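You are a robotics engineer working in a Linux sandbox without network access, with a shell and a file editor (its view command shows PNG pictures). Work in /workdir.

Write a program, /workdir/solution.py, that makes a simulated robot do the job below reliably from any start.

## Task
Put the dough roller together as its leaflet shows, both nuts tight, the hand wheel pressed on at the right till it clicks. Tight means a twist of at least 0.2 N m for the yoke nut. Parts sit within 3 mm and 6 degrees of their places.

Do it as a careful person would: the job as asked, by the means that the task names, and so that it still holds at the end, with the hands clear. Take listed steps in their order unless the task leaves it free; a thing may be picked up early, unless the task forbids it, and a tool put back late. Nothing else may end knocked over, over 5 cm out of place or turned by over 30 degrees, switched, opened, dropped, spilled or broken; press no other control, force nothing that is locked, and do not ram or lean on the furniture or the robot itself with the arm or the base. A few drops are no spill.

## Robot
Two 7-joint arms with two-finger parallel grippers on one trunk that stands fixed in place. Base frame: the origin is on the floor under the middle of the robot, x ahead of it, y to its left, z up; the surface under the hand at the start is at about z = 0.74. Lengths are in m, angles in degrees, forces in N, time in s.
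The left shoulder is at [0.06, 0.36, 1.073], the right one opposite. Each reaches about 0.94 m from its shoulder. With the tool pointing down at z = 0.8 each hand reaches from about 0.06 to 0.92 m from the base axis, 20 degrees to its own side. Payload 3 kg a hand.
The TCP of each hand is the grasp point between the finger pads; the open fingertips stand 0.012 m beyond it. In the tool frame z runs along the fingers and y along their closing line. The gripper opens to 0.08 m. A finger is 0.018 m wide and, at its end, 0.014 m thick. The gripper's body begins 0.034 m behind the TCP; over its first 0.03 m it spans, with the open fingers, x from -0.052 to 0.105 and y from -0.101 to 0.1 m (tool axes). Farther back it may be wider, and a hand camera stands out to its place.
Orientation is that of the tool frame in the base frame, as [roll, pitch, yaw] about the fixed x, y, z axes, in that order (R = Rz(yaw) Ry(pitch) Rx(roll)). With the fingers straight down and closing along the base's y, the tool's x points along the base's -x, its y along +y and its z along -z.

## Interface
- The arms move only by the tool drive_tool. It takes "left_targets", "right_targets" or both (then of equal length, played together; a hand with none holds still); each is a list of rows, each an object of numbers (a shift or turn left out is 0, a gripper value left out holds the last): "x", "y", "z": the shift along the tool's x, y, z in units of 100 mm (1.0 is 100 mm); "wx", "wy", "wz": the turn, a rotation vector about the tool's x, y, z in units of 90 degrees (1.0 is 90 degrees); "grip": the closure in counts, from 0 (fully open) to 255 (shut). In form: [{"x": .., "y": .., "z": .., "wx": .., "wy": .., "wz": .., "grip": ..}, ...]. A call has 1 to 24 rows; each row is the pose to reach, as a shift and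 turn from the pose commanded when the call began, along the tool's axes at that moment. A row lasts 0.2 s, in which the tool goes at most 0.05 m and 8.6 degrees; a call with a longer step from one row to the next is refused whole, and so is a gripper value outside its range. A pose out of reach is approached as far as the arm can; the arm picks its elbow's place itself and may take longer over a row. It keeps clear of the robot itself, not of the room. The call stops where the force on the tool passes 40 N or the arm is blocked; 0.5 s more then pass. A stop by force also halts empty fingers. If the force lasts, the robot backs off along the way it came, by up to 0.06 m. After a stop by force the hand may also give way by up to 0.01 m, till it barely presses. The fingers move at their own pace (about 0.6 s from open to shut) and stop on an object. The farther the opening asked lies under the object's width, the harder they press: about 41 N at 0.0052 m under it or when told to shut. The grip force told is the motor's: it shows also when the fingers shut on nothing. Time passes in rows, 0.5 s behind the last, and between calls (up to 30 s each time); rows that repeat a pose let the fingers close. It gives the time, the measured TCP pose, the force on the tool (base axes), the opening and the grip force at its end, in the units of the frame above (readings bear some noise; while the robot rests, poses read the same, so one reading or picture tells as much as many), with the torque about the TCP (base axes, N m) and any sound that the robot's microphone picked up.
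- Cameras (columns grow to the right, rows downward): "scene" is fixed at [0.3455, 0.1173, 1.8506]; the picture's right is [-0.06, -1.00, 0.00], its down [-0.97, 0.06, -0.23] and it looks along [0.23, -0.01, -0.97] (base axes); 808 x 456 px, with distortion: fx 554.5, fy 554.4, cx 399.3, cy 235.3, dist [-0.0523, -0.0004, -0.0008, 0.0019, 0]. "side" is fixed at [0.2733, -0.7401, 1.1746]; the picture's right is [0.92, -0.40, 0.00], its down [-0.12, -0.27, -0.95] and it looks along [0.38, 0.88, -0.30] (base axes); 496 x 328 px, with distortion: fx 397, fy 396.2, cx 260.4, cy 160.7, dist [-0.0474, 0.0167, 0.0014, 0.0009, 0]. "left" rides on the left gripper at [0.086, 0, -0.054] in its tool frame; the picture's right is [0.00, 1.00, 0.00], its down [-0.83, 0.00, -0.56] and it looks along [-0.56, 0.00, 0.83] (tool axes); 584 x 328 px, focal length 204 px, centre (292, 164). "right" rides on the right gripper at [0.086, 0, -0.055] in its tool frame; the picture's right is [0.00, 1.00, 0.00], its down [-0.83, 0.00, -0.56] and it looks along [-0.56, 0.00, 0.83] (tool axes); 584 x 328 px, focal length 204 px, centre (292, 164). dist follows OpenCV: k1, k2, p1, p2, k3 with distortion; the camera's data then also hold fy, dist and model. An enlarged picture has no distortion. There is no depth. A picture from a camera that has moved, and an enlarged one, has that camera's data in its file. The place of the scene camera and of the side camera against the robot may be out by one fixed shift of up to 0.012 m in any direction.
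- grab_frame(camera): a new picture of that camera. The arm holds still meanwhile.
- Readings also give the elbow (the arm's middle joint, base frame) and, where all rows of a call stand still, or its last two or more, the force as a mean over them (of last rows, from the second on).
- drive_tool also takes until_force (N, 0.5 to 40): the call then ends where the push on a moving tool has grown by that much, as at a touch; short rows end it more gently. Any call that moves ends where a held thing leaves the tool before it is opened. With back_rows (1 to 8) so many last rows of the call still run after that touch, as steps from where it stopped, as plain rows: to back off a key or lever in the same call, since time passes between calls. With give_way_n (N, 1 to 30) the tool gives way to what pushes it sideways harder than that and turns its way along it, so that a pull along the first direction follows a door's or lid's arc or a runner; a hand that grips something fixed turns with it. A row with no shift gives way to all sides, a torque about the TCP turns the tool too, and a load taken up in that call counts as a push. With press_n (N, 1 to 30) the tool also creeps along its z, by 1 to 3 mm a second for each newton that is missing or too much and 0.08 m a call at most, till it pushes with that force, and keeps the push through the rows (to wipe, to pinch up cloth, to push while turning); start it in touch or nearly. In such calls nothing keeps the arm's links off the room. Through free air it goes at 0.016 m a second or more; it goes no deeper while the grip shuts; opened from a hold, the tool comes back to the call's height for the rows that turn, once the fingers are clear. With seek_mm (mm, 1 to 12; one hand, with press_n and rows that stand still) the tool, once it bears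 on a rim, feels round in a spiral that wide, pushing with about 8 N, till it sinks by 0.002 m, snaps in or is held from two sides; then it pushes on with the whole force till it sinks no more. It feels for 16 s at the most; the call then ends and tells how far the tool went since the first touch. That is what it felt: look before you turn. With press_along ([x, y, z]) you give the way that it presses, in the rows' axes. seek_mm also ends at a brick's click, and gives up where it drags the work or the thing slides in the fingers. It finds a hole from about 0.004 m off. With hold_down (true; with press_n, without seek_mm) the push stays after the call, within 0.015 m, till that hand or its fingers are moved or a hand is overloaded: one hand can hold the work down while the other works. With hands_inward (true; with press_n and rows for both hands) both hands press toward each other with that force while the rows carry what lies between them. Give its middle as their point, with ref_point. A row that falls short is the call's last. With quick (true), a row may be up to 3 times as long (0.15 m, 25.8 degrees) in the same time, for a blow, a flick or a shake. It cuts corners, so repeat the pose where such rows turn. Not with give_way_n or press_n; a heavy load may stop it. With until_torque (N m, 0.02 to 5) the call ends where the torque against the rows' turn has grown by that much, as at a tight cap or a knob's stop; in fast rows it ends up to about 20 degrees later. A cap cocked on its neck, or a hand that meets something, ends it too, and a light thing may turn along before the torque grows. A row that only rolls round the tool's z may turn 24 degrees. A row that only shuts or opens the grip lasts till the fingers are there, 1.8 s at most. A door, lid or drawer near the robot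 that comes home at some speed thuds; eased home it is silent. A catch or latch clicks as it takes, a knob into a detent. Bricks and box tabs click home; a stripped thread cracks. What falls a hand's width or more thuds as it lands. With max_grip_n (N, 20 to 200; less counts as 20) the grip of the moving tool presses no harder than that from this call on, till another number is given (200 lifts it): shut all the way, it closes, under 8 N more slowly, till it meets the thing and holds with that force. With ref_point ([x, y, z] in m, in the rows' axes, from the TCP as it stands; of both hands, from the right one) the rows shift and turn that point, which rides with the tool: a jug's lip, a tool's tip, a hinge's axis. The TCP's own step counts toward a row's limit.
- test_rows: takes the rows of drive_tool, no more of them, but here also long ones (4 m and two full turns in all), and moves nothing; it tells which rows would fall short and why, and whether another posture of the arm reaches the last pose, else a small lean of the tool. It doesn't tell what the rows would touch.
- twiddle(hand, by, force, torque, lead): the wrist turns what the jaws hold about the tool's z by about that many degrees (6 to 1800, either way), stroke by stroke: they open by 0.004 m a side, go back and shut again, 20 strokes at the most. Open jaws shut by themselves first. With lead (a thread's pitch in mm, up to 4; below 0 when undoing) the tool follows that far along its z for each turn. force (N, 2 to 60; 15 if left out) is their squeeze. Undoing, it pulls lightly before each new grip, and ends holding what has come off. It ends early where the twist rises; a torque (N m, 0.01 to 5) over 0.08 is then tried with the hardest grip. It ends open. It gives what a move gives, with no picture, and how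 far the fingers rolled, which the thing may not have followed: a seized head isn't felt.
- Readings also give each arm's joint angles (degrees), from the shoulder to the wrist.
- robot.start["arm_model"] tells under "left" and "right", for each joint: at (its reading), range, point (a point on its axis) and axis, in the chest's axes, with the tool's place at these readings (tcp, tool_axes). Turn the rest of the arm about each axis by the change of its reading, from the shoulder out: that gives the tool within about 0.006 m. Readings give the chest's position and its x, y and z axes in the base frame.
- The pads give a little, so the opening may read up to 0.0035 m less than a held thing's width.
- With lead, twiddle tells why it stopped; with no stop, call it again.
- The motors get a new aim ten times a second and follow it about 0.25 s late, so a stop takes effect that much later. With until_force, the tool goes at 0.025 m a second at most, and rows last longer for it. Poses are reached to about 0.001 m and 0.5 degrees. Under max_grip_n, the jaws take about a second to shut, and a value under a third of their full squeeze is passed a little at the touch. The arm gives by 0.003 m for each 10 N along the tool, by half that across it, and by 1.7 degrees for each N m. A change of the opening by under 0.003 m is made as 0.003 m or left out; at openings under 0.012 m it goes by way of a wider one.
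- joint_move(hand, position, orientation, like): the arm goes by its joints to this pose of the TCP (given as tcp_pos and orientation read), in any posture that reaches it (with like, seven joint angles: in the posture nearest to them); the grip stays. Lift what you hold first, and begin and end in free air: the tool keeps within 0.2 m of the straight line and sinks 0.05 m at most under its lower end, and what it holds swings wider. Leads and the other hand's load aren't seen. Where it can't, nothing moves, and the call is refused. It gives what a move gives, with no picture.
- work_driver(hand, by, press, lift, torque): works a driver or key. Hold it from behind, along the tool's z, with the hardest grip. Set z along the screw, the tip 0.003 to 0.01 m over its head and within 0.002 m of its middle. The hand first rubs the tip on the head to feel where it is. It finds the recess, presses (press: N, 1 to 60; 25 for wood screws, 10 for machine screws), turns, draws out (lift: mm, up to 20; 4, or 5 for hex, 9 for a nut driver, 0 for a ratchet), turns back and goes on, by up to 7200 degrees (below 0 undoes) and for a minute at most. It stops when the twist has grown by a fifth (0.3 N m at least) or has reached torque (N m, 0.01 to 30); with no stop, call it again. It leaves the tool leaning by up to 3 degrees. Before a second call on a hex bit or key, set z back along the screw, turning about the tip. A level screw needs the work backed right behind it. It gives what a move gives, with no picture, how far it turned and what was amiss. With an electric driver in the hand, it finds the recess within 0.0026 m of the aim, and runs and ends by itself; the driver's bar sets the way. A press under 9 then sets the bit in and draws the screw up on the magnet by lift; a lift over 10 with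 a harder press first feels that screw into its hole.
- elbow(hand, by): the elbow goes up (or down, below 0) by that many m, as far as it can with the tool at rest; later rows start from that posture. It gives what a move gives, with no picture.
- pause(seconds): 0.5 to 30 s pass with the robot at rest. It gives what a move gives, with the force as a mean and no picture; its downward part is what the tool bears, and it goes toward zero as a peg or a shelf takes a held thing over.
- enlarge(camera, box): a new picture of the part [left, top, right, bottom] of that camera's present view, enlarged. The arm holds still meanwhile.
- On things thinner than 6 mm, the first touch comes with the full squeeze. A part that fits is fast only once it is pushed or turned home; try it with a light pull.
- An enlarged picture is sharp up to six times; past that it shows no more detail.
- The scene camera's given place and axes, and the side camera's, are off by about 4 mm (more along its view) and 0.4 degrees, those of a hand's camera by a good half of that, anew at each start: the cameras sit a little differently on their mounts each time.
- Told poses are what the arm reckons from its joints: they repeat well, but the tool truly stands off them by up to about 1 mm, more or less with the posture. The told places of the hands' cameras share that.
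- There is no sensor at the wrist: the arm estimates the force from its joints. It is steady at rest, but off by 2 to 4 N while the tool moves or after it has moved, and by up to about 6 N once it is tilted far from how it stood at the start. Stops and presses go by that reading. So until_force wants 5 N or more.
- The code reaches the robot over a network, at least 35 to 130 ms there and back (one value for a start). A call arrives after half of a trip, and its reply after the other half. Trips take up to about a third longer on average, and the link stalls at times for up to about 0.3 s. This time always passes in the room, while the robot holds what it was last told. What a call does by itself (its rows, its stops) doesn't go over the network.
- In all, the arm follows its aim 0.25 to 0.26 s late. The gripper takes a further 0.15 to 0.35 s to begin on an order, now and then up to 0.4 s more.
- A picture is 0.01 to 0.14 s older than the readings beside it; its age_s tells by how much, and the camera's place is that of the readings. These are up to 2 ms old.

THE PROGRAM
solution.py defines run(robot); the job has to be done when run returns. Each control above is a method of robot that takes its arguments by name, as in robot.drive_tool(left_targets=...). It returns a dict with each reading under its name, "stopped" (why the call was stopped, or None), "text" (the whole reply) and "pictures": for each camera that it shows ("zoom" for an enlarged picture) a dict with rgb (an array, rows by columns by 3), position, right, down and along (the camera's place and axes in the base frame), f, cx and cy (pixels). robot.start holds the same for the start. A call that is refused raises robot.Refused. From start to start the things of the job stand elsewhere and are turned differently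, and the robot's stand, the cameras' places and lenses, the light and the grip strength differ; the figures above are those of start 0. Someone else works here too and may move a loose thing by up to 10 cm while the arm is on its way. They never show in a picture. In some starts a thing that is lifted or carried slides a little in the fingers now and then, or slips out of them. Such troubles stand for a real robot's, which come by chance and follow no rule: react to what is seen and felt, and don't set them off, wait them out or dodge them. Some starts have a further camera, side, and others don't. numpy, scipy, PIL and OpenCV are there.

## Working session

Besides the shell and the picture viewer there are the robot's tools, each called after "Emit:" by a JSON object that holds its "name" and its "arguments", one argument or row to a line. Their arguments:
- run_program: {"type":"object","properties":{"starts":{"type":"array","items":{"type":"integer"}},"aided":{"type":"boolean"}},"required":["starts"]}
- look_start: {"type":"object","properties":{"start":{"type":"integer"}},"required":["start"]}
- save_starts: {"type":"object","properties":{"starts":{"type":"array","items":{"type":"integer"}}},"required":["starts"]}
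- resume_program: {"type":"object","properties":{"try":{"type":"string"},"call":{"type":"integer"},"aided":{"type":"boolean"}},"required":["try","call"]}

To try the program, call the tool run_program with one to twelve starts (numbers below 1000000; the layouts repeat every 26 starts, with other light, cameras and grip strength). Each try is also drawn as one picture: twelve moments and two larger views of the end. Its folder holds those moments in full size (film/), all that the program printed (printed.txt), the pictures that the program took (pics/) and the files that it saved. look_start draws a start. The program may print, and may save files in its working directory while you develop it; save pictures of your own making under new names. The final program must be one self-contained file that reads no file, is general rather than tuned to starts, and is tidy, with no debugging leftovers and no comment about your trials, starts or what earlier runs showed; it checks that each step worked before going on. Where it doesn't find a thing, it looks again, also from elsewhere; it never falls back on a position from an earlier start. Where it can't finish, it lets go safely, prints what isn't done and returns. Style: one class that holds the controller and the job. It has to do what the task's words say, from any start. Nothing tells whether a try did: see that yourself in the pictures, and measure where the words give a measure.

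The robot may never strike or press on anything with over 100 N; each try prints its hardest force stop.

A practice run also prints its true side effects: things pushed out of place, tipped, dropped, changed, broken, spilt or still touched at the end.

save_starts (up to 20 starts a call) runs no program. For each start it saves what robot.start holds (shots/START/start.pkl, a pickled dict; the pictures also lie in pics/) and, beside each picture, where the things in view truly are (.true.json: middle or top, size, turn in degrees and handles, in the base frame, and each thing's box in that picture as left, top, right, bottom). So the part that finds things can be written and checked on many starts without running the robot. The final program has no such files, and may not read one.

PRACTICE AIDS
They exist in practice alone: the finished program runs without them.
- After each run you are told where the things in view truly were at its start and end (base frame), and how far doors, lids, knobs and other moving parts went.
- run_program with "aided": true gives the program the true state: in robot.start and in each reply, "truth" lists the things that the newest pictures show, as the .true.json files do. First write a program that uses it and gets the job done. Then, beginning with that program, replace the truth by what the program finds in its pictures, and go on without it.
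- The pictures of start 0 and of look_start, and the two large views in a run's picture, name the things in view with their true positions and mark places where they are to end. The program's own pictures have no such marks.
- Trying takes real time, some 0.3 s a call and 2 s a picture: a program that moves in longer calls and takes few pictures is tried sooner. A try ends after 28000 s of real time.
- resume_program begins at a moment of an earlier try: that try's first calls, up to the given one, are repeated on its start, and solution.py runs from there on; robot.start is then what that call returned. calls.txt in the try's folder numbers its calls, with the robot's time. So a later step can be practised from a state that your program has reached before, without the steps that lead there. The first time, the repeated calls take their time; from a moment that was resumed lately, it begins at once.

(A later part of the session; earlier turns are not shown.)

```bash
cd /workdir; cat src/a_*.py src/b_*.py
```

```text
"""Assemble the dough roller as its leaflet shows.

Lengths are in mm and angles in degrees; poses are 4 x 4 matrices. Every part has an edge model
that is fitted to the hand cameras' pictures, and grasps are planned against a height map of what
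stands on the table.
"""
from heapq import heappop, heappush
from itertools import chain, islice, product
from types import SimpleNamespace as Record

import cv2
import numpy as np
from scipy import fft
from scipy.ndimage import maximum_filter1d
from scipy.spatial.transform import Rotation

# ---------------------------------------------------------------------------------------- poses

X, Y, Z = AXES = np.eye(3)
SAME = np.eye(4)
inv = np.linalg.inv
norm = np.linalg.norm


def pose(place=(0, 0, 0), axes=AXES):
    result = np.eye(4)
    result[:3, :3], result[:3, 3] = axes, place
    return result


def shift(x=0.0, y=0.0, z=0.0):
    return pose((x, y, z))


def turn(axis, angle):
    return pose(axes=cv2.Rodrigues(np.radians(angle) * np.asarray(axis, float))[0])


def motion(step):
    """The pose for a shift (first three values) and a rotation vector (last three)."""
    return pose(step[:3], turn(step[3:], 1.0)[:3, :3])


def step_of(move):
    return np.r_[move[:3, 3], Rotation.from_matrix(move[:3, :3]).as_rotvec(degrees=True)]


def gap(first, second):
    """Distance and angle between two poses."""
    step = step_of(inv(first) @ second)
    return norm(step[:3]), norm(step[3:])


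def apply(where, points):
    return np.asarray(points, float) @ where[:3, :3].T + where[:3, 3]


def unit(vectors):
    return vectors / (norm(vectors, axis=-1, keepdims=True) + 1e-9)


def dot(first, second):
    return (first * second).sum(-1)


def heading(vector):
    return np.degrees(np.arctan2(vector[1], vector[0]))


def wrap(angle):
    return (angle + 180) % 360 - 180


DOWN = turn(Y, 180)


# --------------------------------------------------------------------------------------- shapes
# A shape has edges (rows of point and direction), boxes (two corners) and rods (start, axis,
# radius, length). Boxes and rods hide edges and stand in the hand's way.

def line(start, end, spacing=1.5):
    start, end = np.array(start, float), np.array(end, float)
    length = norm(end - start)
    count = max(2, round(length / spacing))
    along = 0.7 + (length - 1.4) * (np.arange(count) + 0.5) / count
    direction = (end - start) / length
    return np.c_[start + along[:, None] * direction, np.tile(direction, (count, 1))]


def arc(centre, axis, radius, first=0, last=360, spacing=1.5):
    count = max(6, round(np.radians(last - first) * radius / spacing))
    angle = np.radians(first + (np.arange(count) + 0.5) / count * (last - first))[:, None]
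    u, v = AXES[(axis + 1) % 3], AXES[(axis + 2) % 3]
    return np.c_[centre + radius * (np.cos(angle) * u + np.sin(angle) * v),
                 np.cos(angle) * v - np.sin(angle) * u]


def corners(box):
    return np.array(list(product(*zip(*box))), float)


def outline(box, spacing=1.5):
    points = corners(box)
    return np.vstack([line(points[i], points[i | bit], spacing)
                      for i in range(8) for bit in (1, 2, 4) if not i & bit])


def shape(edges=(), boxes=(), rods=(), outlined=None):
    """The first `outlined` rods (all if None) also show their silhouettes."""
    boxes = np.sort(np.array(boxes, float).reshape(-1, 2, 3), axis=1)
    rods = [(np.array(start, float), *rest) for start, *rest in rods]
    ends = [corners(box) for box in boxes]
    for start, axis, radius, length in rods:
        across = radius * (1 - AXES[axis])
        ends.append(np.array([start - across, start + across + length * AXES[axis]]))
    ends = np.vstack(ends)
    bounds = np.array([ends.min(0), ends.max(0)])
    return Record(edges=np.vstack([np.empty((0, 6)), *edges]), boxes=boxes, rods=rods,
                  outlined=rods[:outlined], bounds=bounds, radius=norm(ends, axis=1).max())


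SIGNS = list(product((-1, 1), repeat=2))
SLOT_X, SLOT_Z = 75.0, 44.7
PIN_Y, PILLAR_Z, PIN_Z, STUD_Z = 19.2, 110.6, 122.0, 132.0
POST_X, POST_Y, POST_Z, POST_PIN_Z = 52.0, 48.0, 77.7, 89.0
BEARING_H, SPACER_H, YOKE_H, NUT_H, CHUTE_H = 22.0, 36.6, 12.0, 14.0, 14.0
STUB_START, STUB_END, HUB_X, RIM_X = 90.0, 108.0, -11.8, 7.5
BOARD_SIZE = np.array([760.0, 340.0, 12.0])


def frame_shape():
    """Origin under the base; the studs are at the back (+y) and the wheel goes to the right (+x)."""
    boxes = [[(-94.6, -74.4, 1.5), (94.6, 74.4, 14)]]
    edges, rods = [outline(boxes[0], 4)], []
    for i, j in SIGNS:
        pillar = [(i * 69, j * 12.5, 14), (i * 81, j * 26, PILLAR_Z)]
        post = [(i * 46.2, j * 32.2, 14), (i * 57.7, j * 63.7, POST_Z)]
        boxes += [pillar, post, [(i * 69, 0, 14), (i * 81, j * 12.5, SLOT_Z)]]
        upright = outline(pillar, 2.5)
        edges += [upright[(abs(upright[:, 1]) > 13) | (upright[:, 2] > SLOT_Z)], outline(post, 2.5),
                  line((i * (SLOT_X + 6 * j), -12.5, SLOT_Z), (i * (SLOT_X + 6 * j), 12.5, SLOT_Z))]
        for foot, top in (((i * SLOT_X, j * PIN_Y, PILLAR_Z), STUD_Z if j > 0 else PIN_Z),
                          ((i * POST_X, j * POST_Y, POST_Z), POST_PIN_Z)):
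            rods.append((foot, 2, 3.0, top - foot[2] - 1))
            edges.append(arc((*foot[:2], top), 2, 2.0))
    return shape(edges, boxes, rods)


def block_shape(height, grooved):
    """An H-shaped block that slides between two pillars, with grooves in the given end faces."""
    top, groove = height / 2, 6.2
    floor = -top + groove * (-1 in grooved)
    boxes, edges = [[(-6.9, -11.7, floor), (6.9, 11.7, top - groove)]], []
    for i, j in SIGNS:
        boxes += [[(i * 6.9, j * groove, -top), (i * 11.85, j * 16.9, top)],
                  [(0, j * groove, -top), (i * 6.9, j * 11.7, top)],
                  [(i * 6.9, 0, floor), (i * 11.85, j * groove, top - groove)]]
        path = [(0, 11.7), (6.9, 11.7), (6.9, 16.9), (11.85, 16.9)]
        edges += [line((i * x, j * y, -top), (i * x, j * y, top)) for x, y in path[1:]]
        for end in (-1, 1):
            rim = path + ([(11.85, groove), (0, groove)] if end in grooved else [(11.85, 0)])
            points = [(i * x, j * y, end * top) for x, y in rim]
            edges += [line(a, b) for a, b in zip(points, points[1:])]
    for i, end in product((-1, 1), grooved):
        edges.append(arc((i * 11.85, 0, end * (top + 0.3)), 0, groove + 0.1, 95 + 90 * end, 265 + 90 * end))
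    return shape(edges, boxes)


def roller_shape(stub):
    rods = [((-62, 0, 0), 0, 18.0, 124), ((-90, 0, 0), 0, 6.0, 28), ((62, 0, 0), 0, 6.0, 28)]
    edges = [arc((i * x, 0, 0), 0, radius) for i in (-1, 1) for x, radius in ((62, 17.8), (89.6, 5.8))]
    if stub:
        rods.append(((STUB_START, 0, 0), 0, 4.9, STUB_END - STUB_START))
        edges.append(arc((STUB_END - 0.5, 0, 0), 0, 4.6))
    return shape(edges, rods=rods)


def yoke_shape():
    box = [(-9.7, -30, -YOKE_H / 2), (9.7, 30, YOKE_H / 2)]
    holes = [arc((0, j * PIN_Y, k * YOKE_H / 2), 2, 3.65, spacing=0.8) for j, k in SIGNS]
    return shape([outline(box), *holes], [box])


def nut_shape():
    edges = [arc((0, 0, k * z), 2, radius, spacing=spacing) for k in (-1, 1)
             for z, radius, spacing in ((7, 13.25, 1.2), (7, 4.1, 0.8), (6, 14.0, 2.0))]
    return shape(edges, rods=[((0, 0, -6), 2, 14.0, 12), ((0, 0, -7), 2, 13.2, NUT_H)], outlined=1)


def chute_shape():
    low, plate = -CHUTE_H / 2, 2.8 - CHUTE_H / 2
    boxes, edges = [[(-45.1, -27.9, low), (45.1, 27.9, plate)]], []
    for i in (-1, 1):
        boxes.append([(i * 45.1, -27.9, low), (i * 59, 27.9, -low)])
        edges += [outline(boxes[-1], 2), line((i * 45.1, -27.9, plate), (i * 45.1, 27.9, plate), 2),
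                  line((-45.1, i * 27.9, plate), (45.1, i * 27.9, plate), 2),
                  *(arc((i * POST_X, 0, z), 2, 3.7, spacing=1.0) for z in (low, -low))]
    return shape(edges, boxes)


def wheel_shape():
    """Axis along x, the handle on the +x side at +y. A ring of short rods stands for the rim."""
    rods = [((HUB_X, 0, 0), 0, 12.0, RIM_X - HUB_X), ((13, 35, 0), 0, 5.5, 15), ((RIM_X, 35, 0), 0, 4.0, 23.5)]
    rods += [((-RIM_X, 36 * np.cos(a), 36 * np.sin(a)), 0, 3.6, 15) for a in np.radians(range(0, 360, 9))]
    edges = [arc((x, 0, 0), 0, radius) for x in (HUB_X, RIM_X) for radius in (12.0, 5.45)]
    edges += [arc((i * x, 0, 0), 0, radius, spacing=2.5)
              for i in (-1, 1) for x, radius in ((5.5, 40.0), (7.55, 38.0), (7.55, 32.0))]
    return shape([*edges, arc((31, 35, 0), 0, 4.0)], rods=rods, outlined=2)


def board_shape():
    """Origin in the middle of the top; +y is the back. Chocks and a cradle hold rollers and wheel."""
    top = [(*-BOARD_SIZE[:2] / 2, -BOARD_SIZE[2]), (*BOARD_SIZE[:2] / 2, 0)]
    chocks = [[(-275 + i * 37, y + j * 11, 0), (-275 + i * 54, y + j * 24, 13)] for y in (50, 120) for i, j in SIGNS]
    cradle = [[(336 + i * 8, 64, 0), (336 + i * 16, 138, 23)] for i in (-1, 1)]
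    cradle += [[(320, 101 + j * 27, 0), (352, 101 + j * 37, 23)] for j in (-1, 1)]
    edges = outline(top, 10)
    return shape([edges[edges[:, 2] == 0]], [top, *chocks, *cradle])


def finger_shape(width):
    """Both fingers in the tool frame, at the given opening."""
    slices = ((9, 0, 14, -7, 12), (10, 8, 19, -13, -6), (10.5, 12, 23.5, -19, -13), (10.5, 12, 26.5, -34, -19))
    return shape(boxes=[[(-x, j * (width / 2 + near), low), (x, j * (width / 2 + far), high)]
                        for j in (-1, 1) for x, near, far, low, high in slices])


# The gripper's body, the block on its back, its camera with the bracket, and the wrist.
PALM = shape(boxes=[[(-21, -101, -60), (21, 101, -35)], [(-29, -101, -150), (29, 101, -60)],
                    [(-51, -21, -86), (-27, 21, -49)], [(76, -13, -84), (101, 13, -49)],
                    [(101, -13, -84), (111, 13, -57)], [(28, -6, -104), (80, 6, -68)],
                    [(-46, -46, -210), (46, 46, -105)]])
HOUSING = shape(boxes=PALM.boxes[:2])


def hidden(body, points, eye):
    """Which points the body hides from the eye, all in the body's own frame."""
    rays = eye - points + 1e-9
    low = (body.boxes[:, 0, None] + 0.15 - points) / rays
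    high = (body.boxes[:, 1, None] - 0.15 - points) / rays
    enter, leave = np.minimum(low, high).max(2), np.maximum(low, high).min(2)
    result = ((enter < leave) & (leave > 0) & (enter < 1)).any(0)
    for start, axis, radius, length in body.rods:
        offset, across = points - start, 1 - AXES[axis]
        a, b = rays ** 2 @ across, (offset * rays) @ across
        spread = b * b - a * (offset ** 2 @ across - (radius - 0.15) ** 2)
        root = np.sqrt(np.maximum(spread, 0))
        ends = (np.array([[0.15], [length - 0.15]]) - offset[:, axis]) / rays[:, axis]
        enter, leave = np.maximum((-b - root) / a, ends.min(0)), np.minimum((root - b) / a, ends.max(0))
        result |= (enter < leave) & (leave > 0) & (enter < 1)
    return result


def touches(body, points, margin):
    """Whether any of the points, in the body's own frame, lies in it or this close to it."""
    points = points[((points > body.bounds[0] - margin) & (points < body.bounds[1] + margin)).all(1)]
    hits = [((points > low - margin) & (points < high + margin)).all(1) for low, high in body.boxes]
    for start, axis, radius, length in body.rods:
        offset = points - start
        hits.append((offset ** 2 @ (1 - AXES[axis]) < (radius + margin) ** 2)
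                    & (abs(offset[:, axis] - length / 2) < length / 2 + margin))
    return np.any(hits)


def seen_edges(body, eye):
    """The edges and silhouettes that show from the eye, in the body's own frame."""
    edges = [body.edges]
    for start, axis, radius, length in body.outlined:
        toward = (eye - start) * (1 - AXES[axis])
        distance = max(norm(toward), radius)
        toward, ratio = toward / distance, radius / distance
        aside = np.cross(AXES[axis], toward) * np.sqrt(1 - ratio ** 2)
        for side in (-1, 1):
            foot = start + radius * (ratio * toward + side * aside)
            edges.append(line(foot, foot + length * AXES[axis], 1.5 + length / 100))
    edges = np.vstack(edges)
    return edges[~hidden(body, edges[:, :3], eye)]
```

```bash
cd /workdir; cat src/c_*.py src/d_*.py
```

```text
# --------------------------------------------------------------------------------------- vision

def view_of(data):
    left, _, right = np.linalg.svd(np.array([data["right"], data["down"], data["along"]]).T)
    return pose(np.array(data["position"]) * 1000, left @ right)


def picture_of(data, trim=SAME, fingers=()):
    """A picture with its camera; `trim` corrects the camera's pose, `fingers` are in the way."""
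    return Record(rgb=data["rgb"], view=view_of(data) @ trim, f=data["f"], fingers=fingers,
                  centre=np.array([data["cx"], data["cy"]]) - 0.5, slopes=slopes(data["rgb"]))


def project(picture, points):
    """Pixels and depths of points in the base frame."""
    local = (np.asarray(points, float) - picture.view[:3, 3]) @ picture.view[:3, :3]
    depth = np.maximum(local[..., 2], 1.0)
    return local[..., :2] / depth[..., None] * picture.f + picture.centre, depth


def on_level(picture, pixel, level):
    """Where the ray through a pixel meets a level plane."""
    ray = picture.view[:3, :3] @ np.r_[(np.asarray(pixel) - picture.centre) / picture.f, 1]
    return picture.view[:3, 3] + ray * (level - picture.view[2, 3]) / min(ray[2], -1e-3)


def inside(picture, pixels, margin=3):
    return ((pixels > margin) & (pixels < np.array(picture.rgb.shape[1::-1]) - 1 - margin)).all(-1)


def slopes(rgb):
    """Colour gradients, with dark regions brightened."""
    image = cv2.GaussianBlur(16 * np.sqrt(rgb.astype(np.float32) + 8), (0, 0), 0.9)
    return cv2.Sobel(image, -1, 1, 0) / 8, cv2.Sobel(image, -1, 0, 1) / 8


def firmness(slope):
    """From 0 for noise and soft shadows to 1 for a clear edge."""
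    return slope ** 2 / (slope ** 2 + 16)


def edge_field(rgb):
    """Per pixel a complex number: the edge's firmness and twice its normal's angle."""
    across, down = slopes(rgb)
    field = ((across + 1j * down) ** 2).sum(2)
    return (field * firmness(np.sqrt(abs(field))) / (abs(field) + 1e-6)).astype(np.complex64)


def edge_pixels(picture, body, where, others=()):
    """The points, pixels, depths and pixel normals of a body's edges as a picture shows them."""
    eye = picture.view[:3, 3]
    edges = seen_edges(body, apply(inv(where), eye))
    points = apply(where, edges[:, :3])
    pixels, depth = project(picture, points)
    along = project(picture, points + edges[:, 3:] @ where[:3, :3].T * 0.1)[0] - pixels
    length = norm(along, axis=1)
    keep = length * depth > 0.025 * picture.f
    for other, place in others:
        back = inv(place)
        keep[keep] = ~hidden(other, apply(back, points[keep]), apply(back, eye))
    return points[keep], pixels[keep], depth[keep], along[keep, ::-1] * (-1, 1) / length[keep, None]


def probe(picture, body, where, others, reach):
    """Search across each edge of the body, `reach` mm either way, for edges in the picture."""
    points, pixels, depth, normals = edge_pixels(picture, body, where, [*others, *picture.fingers])
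    keep = inside(picture, pixels)
    if keep.sum() < 8:
        return None
    points, pixels, depth, normals = points[keep], pixels[keep], depth[keep], normals[keep]
    grain = np.median(depth) / picture.f
    span = int(np.clip(reach / grain, 3, 30))
    offsets = np.arange(-span, span + 1.0)
    spots = (pixels[:, None] + normals[:, None] * offsets[:, None]).astype(np.float32)
    across, down = (cv2.remap(slope, spots, None, cv2.INTER_LINEAR) for slope in picture.slopes)
    nx, ny = normals[:, 0, None, None], normals[:, 1, None, None]
    slope = np.maximum(norm(across * nx + down * ny, axis=2) - 1.5 * norm(across * ny - down * nx, axis=2), 0)
    before, middle, after = slope[:, :-2], slope[:, 1:-1], slope[:, 2:]
    peak = (middle >= before) & (middle > after)
    fine = np.where(peak, 0.5 * (after - before) / np.maximum(2 * middle - before - after, 1e-6), 0)
    return Record(points=points, depth=depth, normals=normals, pixels=pixels, grain=grain,
                  offsets=(offsets[1:-1] + fine) * depth[:, None] / picture.f,
                  weights=peak * firmness(middle))


def support(pictures, body, where, others=()):
    """The share of the body's visible edges that the pictures confirm."""
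    marks = []
    for picture in pictures:
        found = probe(picture, body, where, others, 1.5)
        if found:
            leeway = max(0.35, 0.9 * found.grain)
            marks.append((found.weights * np.exp(-0.5 * (found.offsets / leeway) ** 2)).max(1))
    marks = np.concatenate([[], *marks])
    return marks.sum() / max(len(marks), 30)


def edge_rows(picture, found, where):
    """How the edges move in the picture with the body (six columns) and with the camera (six)."""
    slant = ((found.pixels - picture.centre) * found.normals).sum(1) / picture.f
    local = np.c_[found.normals, -slant]
    world = local @ picture.view[:3, :3].T
    arms = apply(inv(picture.view), found.points)
    return np.c_[world, np.radians(np.cross(found.points - where[:3, 3], world)),
                 -local, -np.radians(np.cross(arms, local))]


def fit(pictures, body, where, slack, others=(), reaches=(3, 1.5, 0.8), axes=AXES, camera_slack=0.0):
    """Move a body till its edges lie on those in the pictures.

    `slack` tells how far it may shift along and turn about `axes`. With `camera_slack` the camera
    may move on its mount too, and the pictures' views are corrected.
    """
    spread = np.zeros((12, 12))
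    spread[:3, :3], spread[3:6, 3:6] = axes * slack[:3], axes * slack[3:]
    spread[6:, 6:] = np.diag(np.ones(6) * camera_slack)
    moved = np.zeros(12)
    for reach in reaches:
        probes = [(picture, probe(picture, body, where, others, reach)) for picture in pictures]
        probes = [(edge_rows(picture, found, where) @ spread, found) for picture, found in probes if found]
        step = np.zeros(12)
        for share in np.geomspace(0.5, 0.17, 7):
            normal, pull = np.eye(12), -moved
            for rows, found in probes:
                width = max(share * reach, 0.7 * found.grain, 0.15)
                near = found.weights * np.exp(-0.5 * ((found.offsets - (rows @ step)[:, None]) / width) ** 2)
                total = near.sum(1)
                weight = total / (total + 0.15) / (0.5 + 1.5 * found.grain) ** 2
                normal = normal + rows.T @ (rows * weight[:, None])
                pull = pull + rows.T @ (weight * (near * found.offsets).sum(1) / (total + 1e-9))
            step = np.linalg.solve(normal, pull)
        moved = moved + step
        step = spread @ step
        where = pose(where[:3, 3] + step[:3], turn(step[3:6], 1.0)[:3, :3] @ where[:3, :3])
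        for picture in pictures if np.any(camera_slack) else ():
            picture.view = picture.view @ motion(step[6:])
    return where


def scan(picture, body, guesses, reach, grain, count=4):
    """Slide each guessed pose up to `reach` mm over the picture; give the best poses."""
    middle, depth = project(picture, guesses[0][:3, 3])
    scale = min(1.0, depth / picture.f / grain)
    per_mm = picture.f * scale / depth
    span = int(reach * per_mm) + 1
    size = fft.next_fast_len(int(2.5 * body.radius * per_mm) + 2 * span + 8)
    small = cv2.resize(picture.rgb, None, fx=scale, fy=scale, interpolation=cv2.INTER_AREA)
    corner = np.round(middle * scale - size / 2)
    patch = cv2.warpAffine(small, np.c_[np.eye(2), -corner], (size, size), borderMode=cv2.BORDER_REPLICATE)
    field = edge_field(patch)
    spectrum = fft.fft2(field)
    results = []
    for guess in guesses:
        _, pixels, _, normals = edge_pixels(picture, body, guess)
        cells = np.round((pixels + 0.5) * scale - 0.5 - corner).astype(int) % size
        template = np.zeros((size, size), np.complex64)
        template[cells[:, 1], cells[:, 0]] = (normals @ (1, 1j)) ** 2
        match = fft.ifft2(spectrum * fft.fft2(template).conj()).real
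        match = np.roll(match, span, (0, 1))[:2 * span + 1, :2 * span + 1]
        row, column = np.unravel_index(match.argmax(), match.shape)
        pixel = project(picture, guess[:3, 3])[0] + (np.array([column, row]) - span) / scale
        results.append((match.max() / (np.count_nonzero(template) + 20),
                        pose(on_level(picture, pixel, guess[2, 3]), guess[:3, :3])))
    results.sort(key=lambda result: -result[0])
    best = []
    for _, where in results:
        if all(gap(where, other)[0] > 3 * grain or gap(where, other)[1] > 17 for other in best):
            best.append(where)
            if len(best) == count:
                break
    return best


def refit(pictures, what, guesses, slack, others=(), reaches=(3, 1.5, 0.8)):
    """Fit a kind of part from each guess, with slack in its own axes; give the best support and pose."""
    slack = np.array(slack, float)
    if what.spin is not None:
        slack[3:] *= 1 - what.spin
    poses = [fit(pictures, what.shape, guess, slack, others, reaches, guess[:3, :3]) for guess in guesses]
    return max(((support(pictures, what.shape, where, others), where) for where in poses), key=lambda pair: pair[0])


# ---------------------------------------------------------------------------------------- parts
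# A grasp is the tool's pose in the part's frame, the width between the pads, a cost, and whether
# the part can be fitted with it or only be moved about.

def pinches(width, closing, leans, backs=(0,), places=(SAME,), cost=0.0, fits=True):
    """Grasps that close along the part's x or y, leaning about that line, either way round."""
    across = turn(Z, 90) if closing is X else SAME
    return [(place @ across @ turn(Y, lean) @ shift(z=back) @ turn(Z, flip) @ DOWN, width, cost + 0.15 * rank, fits)
            for place in places for lean in leans for rank, back in enumerate(backs) for flip in (0, 180)]


def block_grasps(height):
    rise = height / 2 - 9
    around = np.arange(-180, 180, 7.5)
    return [*pinches(24, X, np.arange(-30, 31, 7.5), (9,), [shift(z=rise)]),
            *pinches(24, X, np.arange(150, 211, 7.5), (9,), [shift(z=-rise)]),
            *pinches(24, X, around, (5, 9), cost=0.5), *pinches(34, Y, around, (5, 9), cost=0.5, fits=False)]


def roller_grasps():
    return [grasp for x in (0, -12, 12, -24, 24) for grasp in pinches(
        36, Y, (0, -10, 10, -20, 20, -27, 27, -33, 33), (2,), [shift(x) @ roll for roll in ROLLS], abs(x) / 12)]


def yoke_grasps():
    faces = [SAME, turn(Y, 180)]
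    return [*pinches(60, Y, np.arange(-60, 61, 7.5), (8, 10, 12), faces), *pinches(20, X, LEANS, (8, 10), faces, 0.5)]


def nut_grasps():
    """Only an upright hand can spin a nut."""
    sides = [turn(Z, angle) for angle in range(0, 180, 20)]
    return [*pinches(28, Y, (0,), (8, 10), sides), *pinches(28, Y, (-12, 12, -24, 24), (8, 10), sides, fits=False)]


def chute_grasps():
    return [*pinches(14, X, LEANS, (9.3, 11, 12.5), [shift(x, y) for x in (-52, 52) for y in (0, -9, 9, -16, 16)]),
            *pinches(56, Y, LEANS, (7.5, 10), [shift(x) for x in (-50, 50)], 0.5, fits=False)]


def wheel_grasps():
    """The rim is pinched by its faces, with the fingers pointing at the hub or past it."""
    return pinches(15, X, range(-50, 51, 10), (3,), [turn(X, a) @ shift(z=37) for a in range(0, 360, 10)])


def kind(name, body, seats=(), grasps=(), alike=(SAME,), rests=(SAME,), tilts=((SAME, 0),), entry=0.0, spin=None, fall=0):
    """What is known of a kind of part.

    seats: its places on the frame. alike: turns with which it fits there as well. rests: the ways
    in which it can lie, the right way up first. entry: how far from its seat it meets its guides.
    spin: the axis about which it is round. fall: how far it may slide down its guides by itself.
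    """
    grasps = Record(**dict(zip(("tools", "widths", "costs", "fits"), map(np.array, zip(*grasps)))))
    return Record(name=name, shape=body, seats=seats, grasps=grasps, alike=alike, rests=rests, tilts=tilts,
                  entry=entry, spin=spin, fall=fall)


def both_sides(y, z):
    return [shift(x, y, z) for x in (-SLOT_X, SLOT_X)]


LEANS = (0, -8, 8, -16, 16, -24, 24, -32, 32)
HALF_TURN = [SAME, turn(Z, 180)]
ANY_HALF_TURN = [*HALF_TURN, turn(X, 180), turn(Y, 180)]
ROLLS = [turn(X, roll) for roll in (0, -6, 6, -12, 12, -18, 18)]
FACES = [SAME, turn(X, 180), turn(Y, 90), turn(Y, -90), turn(X, 90), turn(X, -90)]
TIPPING = [(SAME, 0), *((turn(axis, angle), abs(angle) / 6) for axis in (X, Y) for angle in (-15, -7.5, 7.5, 15))]
ROLLING = [(roll, 0) for roll in ROLLS]
DRIVE_Z = SLOT_Z + BEARING_H
PRESSURE_Z = DRIVE_Z + SPACER_H

BOARD = kind("board", board_shape())
FRAME = kind("frame", frame_shape())
BEARING = kind("bearing", block_shape(BEARING_H, (1,)), both_sides(0, SLOT_Z + BEARING_H / 2),
               block_grasps(BEARING_H), HALF_TURN, FACES, TIPPING, PILLAR_Z - SLOT_Z, fall=42)
DRIVE = kind("drive roller", roller_shape(True), [shift(z=DRIVE_Z)], roller_grasps(), ROLLS,
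             tilts=ROLLING, entry=PILLAR_Z - DRIVE_Z + 6, spin=X, fall=4)
SPACER = kind("spacer", block_shape(SPACER_H, (-1, 1)), both_sides(0, DRIVE_Z + SPACER_H / 2),
              block_grasps(SPACER_H), ANY_HALF_TURN, FACES, TIPPING, PILLAR_Z - DRIVE_Z, fall=12)
PRESSURE = kind("pressure roller", roller_shape(False), [shift(z=PRESSURE_Z)], roller_grasps(),
                [roll @ flip for roll in ROLLS for flip in HALF_TURN], tilts=ROLLING, entry=18, spin=X)
YOKE = kind("yoke", yoke_shape(), both_sides(0, PILLAR_Z + YOKE_H / 2), yoke_grasps(), ANY_HALF_TURN,
            FACES[:4], TIPPING, STUD_Z - PILLAR_Z)
NUT = kind("nut", nut_shape(), both_sides(PIN_Y, PILLAR_Z + YOKE_H + NUT_H / 2), nut_grasps(),
           [turn(Z, angle) for angle in range(0, 360, 20)], entry=STUD_Z - PILLAR_Z - YOKE_H, spin=Z)
CHUTE = kind("chute", chute_shape(), [shift(0, y, POST_Z + CHUTE_H / 2) for y in (-POST_Y, POST_Y)],
             chute_grasps(), HALF_TURN, entry=POST_PIN_Z - POST_Z, fall=3)
WHEEL = kind("hand wheel", wheel_shape(), [shift(STUB_START - HUB_X, 0, DRIVE_Z)], wheel_grasps(),
             [turn(X, angle) for angle in range(-210, 31, 5)], entry=STUB_END - STUB_START)
STEPS = [BEARING, DRIVE, SPACER, PRESSURE, YOKE, NUT, CHUTE, WHEEL]


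def part(what, where):
    """A part on the table; `seat` is its pose on the frame once it is there."""
    return Record(kind=what, where=where, seat=None)


def height_range(body, where):
    """The lowest and highest z of a body."""
    heights = [apply(where, corners(box))[:, 2] for box in body.boxes]
    for start, axis, radius, length in body.rods:
        ends = apply(where, [start, start + length * AXES[axis]])[:, 2]
        swell = radius * np.sqrt(max(0, 1 - where[2, axis] ** 2))
        heights += [ends - swell, ends + swell]
    heights = np.concatenate(heights)
    return heights.min(), heights.max()


def resting(body, axes, place, level):
    """The pose with these axes at this place that just touches a level surface."""
    where = pose((*place[:2], 0), axes[:3, :3])
    return shift(z=level - height_range(body, where)[0]) @ where


def misturn(what, where):
    """The angle by which a part lying so has to be tipped to be the right way up."""
    return np.degrees(np.arccos(np.clip(max((where @ alike)[2, 2] for alike in what.alike), -1, 1)))


def settled(what, where, level):
    """How a part that is let go in this pose comes to lie on a level surface."""
    rest = max(what.rests, key=lambda rest: rest[2, :3] @ where[2, :3])
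    return resting(what.shape, turn(Z, heading((where @ inv(rest))[:2, 0])) @ rest, where[:2, 3], level)
```

```bash
cd /workdir; cat src/e_*.py
```

```text
# ----------------------------------------------------------------------------------- free space

MAP_SIZE = 1400
MARGINS = (1, 2, 4, 7)
CROWDING = np.array([3.0, 1.0, 0.3, 0.0])


def stamps(body, where):
    """The body as flat-topped outlines: (height, points)."""
    boxes = list(body.boxes)
    for start, axis, radius, length in body.rods:
        for angle in np.radians((15, 35, 55, 75)):
            half = radius * 1.06 * (np.cos(angle) * AXES[axis - 1] + np.sin(angle) * AXES[axis - 2])
            boxes.append([start - half, start + half + length * AXES[axis]])
    points = [apply(where, corners(box)) for box in boxes]
    return [(box[:, 2].max(), box[:, :2]) for box in points]


def height_map(middle, level, bodies):
    """Heights on a 1 mm grid, once for each margin that is kept round things."""
    origin = np.round(middle[:2]) - MAP_SIZE / 2
    heights = np.full((MAP_SIZE, MAP_SIZE), level, np.float32)
    for top, points in sorted((s for body in bodies for s in stamps(*body)), key=lambda s: s[0]):
        hull = cv2.convexHull(np.round(points - origin).astype(np.int32))
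        cv2.fillConvexPoly(heights, hull, float(top))
    discs = [cv2.getStructuringElement(cv2.MORPH_ELLIPSE, (2 * margin + 1,) * 2) for margin in MARGINS]
    return Record(origin=origin, heights=cv2.merge([cv2.dilate(heights, disc) for disc in discs]))


def headroom(ground, points):
    """For each margin, how far the lowest of the points is above what stands under it."""
    cells = np.clip(np.round(points[:, :2] - ground.origin), 0, MAP_SIZE - 1).astype(int)
    return (points[:, 2:] - ground.heights[cells[:, 1], cells[:, 0]]).min(0)


def crowding(ground, points, spare=0.0):
    """The cost of having points there, and by how much of `spare` they are best raised."""
    lifts = np.maximum(1.1 - headroom(ground, points), 0)
    costs = np.where(lifts <= spare, CROWDING + lifts / 8, np.inf)
    return costs.min(), lifts[costs.argmin()]


def skin(boxes, spacing):
    """Points all over the faces of boxes."""
    points = []
    for low, high in boxes:
        ticks = [np.linspace(a, b, int(np.ceil((b - a) / spacing)) + 1) for a, b in zip(low, high)]
        grid = np.stack(np.meshgrid(*ticks), -1).reshape(-1, 3)
        points.append(grid[((grid == low) | (grid == high)).any(1)])
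    return np.vstack(points)


PALM_SKIN = skin(PALM.boxes + np.array([[-1.0], [1.0]]), 6.5)
FINGER_SKIN = skin(finger_shape(0).boxes[:4], 3.5)
HAND_CORNERS = np.vstack([corners(box) for box in (*PALM.boxes, *finger_shape(20).boxes)])


def hand_points(*widths):
    fingers = np.vstack([FINGER_SKIN - Y * width / 2 for width in widths])
    return np.vstack([PALM_SKIN, fingers, fingers * (1, -1, 1)])


def backed_off(tool, distance):
    """The tool raised as steeply as it can be with something between its fingers."""
    return pose(unit(Z - tool[:3, 1] * tool[2, 1]) * distance) @ tool


def hand_way(tool, width, room):
    """Points that the hand sweeps as it comes to a pose, opened by `room`, and closes."""
    points = hand_points(width, width + room)
    return np.vstack([apply(backed_off(tool, distance), points) for distance in ((0, 25) if abs(tool[2, 1]) > 0.03 else (0,))])


def varied(moves):
    """Pass over moves that are much like an earlier one."""
    passed = []
    for move in islice(moves, 400):
        tool = move.goal @ move.grasp
        if not any(other.arm is move.arm and gap(other.grasp, move.grasp)[1] < 14
                   and np.less(gap(other.goal @ other.grasp, tool), (50, 25)).all() for other in passed):
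            passed.append(move)
            yield move


def thinned(poses, count):
    return [poses[index] for index in np.unique(np.linspace(0, len(poses) - 1, count).round().astype(int))]


def ranked(costs, surcharge, limit=4000):
    """Yield (total, index, details) by rising total; surcharges are worked out only as needed."""
    queue = []
    for index in np.argsort(costs)[:limit]:
        while queue and queue[0][0] <= costs[index]:
            yield heappop(queue)
        extra, details = surcharge(index)
        if np.isfinite(extra):
            heappush(queue, (costs[index] + extra, index, details))
    yield from sorted(queue)


# ----------------------------------------------------------------------------------------- arms

def tool_of(reading, name):
    return pose(np.array(reading[name + "_tcp_pos"]) * 1000,
                Rotation.from_euler("xyz", reading[name + "_orientation"], degrees=True).as_matrix())


def arm_of(start, name):
    """An arm's links, its wrist's range, its camera, and what it holds by which grasp."""
    model, camera = start["arm_model"][name], start["pictures"][name]
    points = np.array(model["point"]) * 1000
    side = 1 if name == "left" else -1
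    hand = np.array(model["tcp"]) * 1000 - points[5]
    drop = hand @ model["tool_axes"][2]
    return Record(name=name, shoulder=points[0] + np.array(start["chest position"]) * 1000,
                  upper=norm(points[3] - points[0]), fore=norm(points[5] - points[3]), drop=drop,
                  crank=np.sqrt(hand @ hand - drop ** 2), twists=np.sort(side * np.array(model["range"][6])),
                  home=shift(330, side * 420, 1170) @ DOWN, mount=inv(tool_of(start, name)) @ view_of(camera),
                  f=camera["f"], size=np.array(camera["rgb"].shape[1::-1]), trim=SAME,
                  aim=tool_of(start, name), holds=None, grasp=None)


def posture(arm, tools):
    """The arm's stretch, wrist bend and hand twist at tool poses, with the elbow up."""
    along = tools[..., :3, 2]
    hub = tools[..., :3, 3] - arm.drop * along - arm.shoulder
    forearm = unit(hub)
    for _ in range(4):
        outward = unit(forearm - along * dot(forearm, along)[..., None])
        wrist = hub - arm.crank * outward
        stretch = norm(wrist, axis=-1, keepdims=True)
        way = wrist / stretch
        near = (arm.upper ** 2 - arm.fore ** 2 + stretch ** 2) / (2 * stretch)
        elbow = near * way + np.sqrt(np.maximum(arm.upper ** 2 - near ** 2, 0)) * unit(Z - way * way[..., 2:])
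        forearm = unit(wrist - elbow)
    twist = np.degrees(np.arctan2(dot(outward, tools[..., :3, 1]), -dot(outward, tools[..., :3, 0])))
    middle = arm.twists.mean()
    return stretch[..., 0], np.degrees(np.arccos(dot(forearm, along))), middle + wrap(-twist - middle)


def strain(arm, tools):
    """How awkward tool poses are for an arm; infinite where they are out of reach."""
    stretch, bend, twist = posture(arm, tools)
    spare = np.minimum(twist - arm.twists[0], arm.twists[1] - twist)
    cost = (np.maximum(stretch - 660, 0) ** 2 / 800 + np.maximum(270 - stretch, 0) / 25
            + np.maximum(45 - spare, 0) / 15 + np.maximum(35 - bend, 0) / 10 + (1 + tools[..., 2, 2]) * 4)
    possible = (stretch > 190) & (stretch < arm.upper + arm.fore - 9) & (spare > 8) & (bend > 12)
    return np.where(possible & (tools[..., 2, 2] < -0.4), cost, np.inf)


def yaw_and_lean(tool):
    """Split the tool's attitude into a turn about the vertical and a lean in the turned axes."""
    lean = unit(np.cross(-Z, tool[:3, 2])) * np.degrees(np.arccos(np.clip(-tool[2, 2], -1, 1)))
    yaw = heading(-(turn(lean, -1.0) @ tool)[:2, 0])
    return yaw, turn(Z, -yaw)[:3, :3] @ lean


def sweep(arm, start, goal):
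    """Poses from over the start to over the goal, round the shoulder and the wrist's stop."""
    (yaw0, lean0), (yaw1, lean1) = yaw_and_lean(start), yaw_and_lean(goal)
    swing = wrap(heading(goal[:3, 3] - arm.shoulder) - heading(start[:3, 3] - arm.shoulder))
    expected = swing + posture(arm, goal)[2] - posture(arm, start)[2]
    yaw1 = yaw0 + expected + wrap(yaw1 - yaw0 - expected)
    first, last = start[:3, 3], goal[:3, 3]
    radii = [norm((end - arm.shoulder)[:2]) for end in (first, last)]
    count = int(max(norm(last - first) / 30, abs(yaw1 - yaw0) / 7.5, norm(lean1 - lean0) / 6)) + 1
    poses = []
    for share in np.linspace(0, 1, count + 1):
        place = first + share * (last - first)
        out = (place - arm.shoulder)[:2]
        place[:2] += out * max(0, min(340, np.interp(share, (0, 1), radii)) / norm(out) - 1)
        attitude = turn(Z, yaw0 + share * (yaw1 - yaw0)) @ turn(lean0 + share * (lean1 - lean0), 1.0) @ DOWN
        poses.append(pose(place, attitude[:3, :3]))
    return poses


def route(arm, start, goal, ground, points, height=20):
    """A way to the goal on which the points (tool frame) stay this high over everything."""
    poses = sweep(arm, start, goal)
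    lifts = np.array([max(0, height - headroom(ground, apply(tool, points))[-1]) for tool in poses])
    lifts = maximum_filter1d(lifts, 3)
    lifts = np.minimum(np.maximum.accumulate(lifts), np.maximum.accumulate(lifts[::-1])[::-1])
    return [*(shift(z=lift) @ tool for lift, tool in zip(lifts, poses)), goal]


def in_steps(start, poses, stride, swivel=8.0):
    """Fill in poses so that no step is longer than a row may be."""
    steps = []
    for goal in poses:
        move = step_of(inv(start) @ goal)
        count = int(np.ceil(max(norm(move[:3]) / stride, norm(move[3:]) / swivel) - 1e-3))
        steps += [start @ motion(move * (k + 1) / count) for k in range(count)]
        start = goal
    return steps


def rows_for(start, poses):
    """Rows for the robot's controls; turns carry on past half a revolution."""
    rows, last = [], np.zeros(3)
    for goal in poses:
        step = step_of(inv(start) @ goal)
        last = min((step[3:] + unit(step[3:]) * more for more in (0, -360, 360)), key=lambda way: norm(way - last))
        rows.append(dict(zip(("x", "y", "z", "wx", "wy", "wz"), map(float, (*step[:3] / 100, *last / 90)))))
    return rows
```

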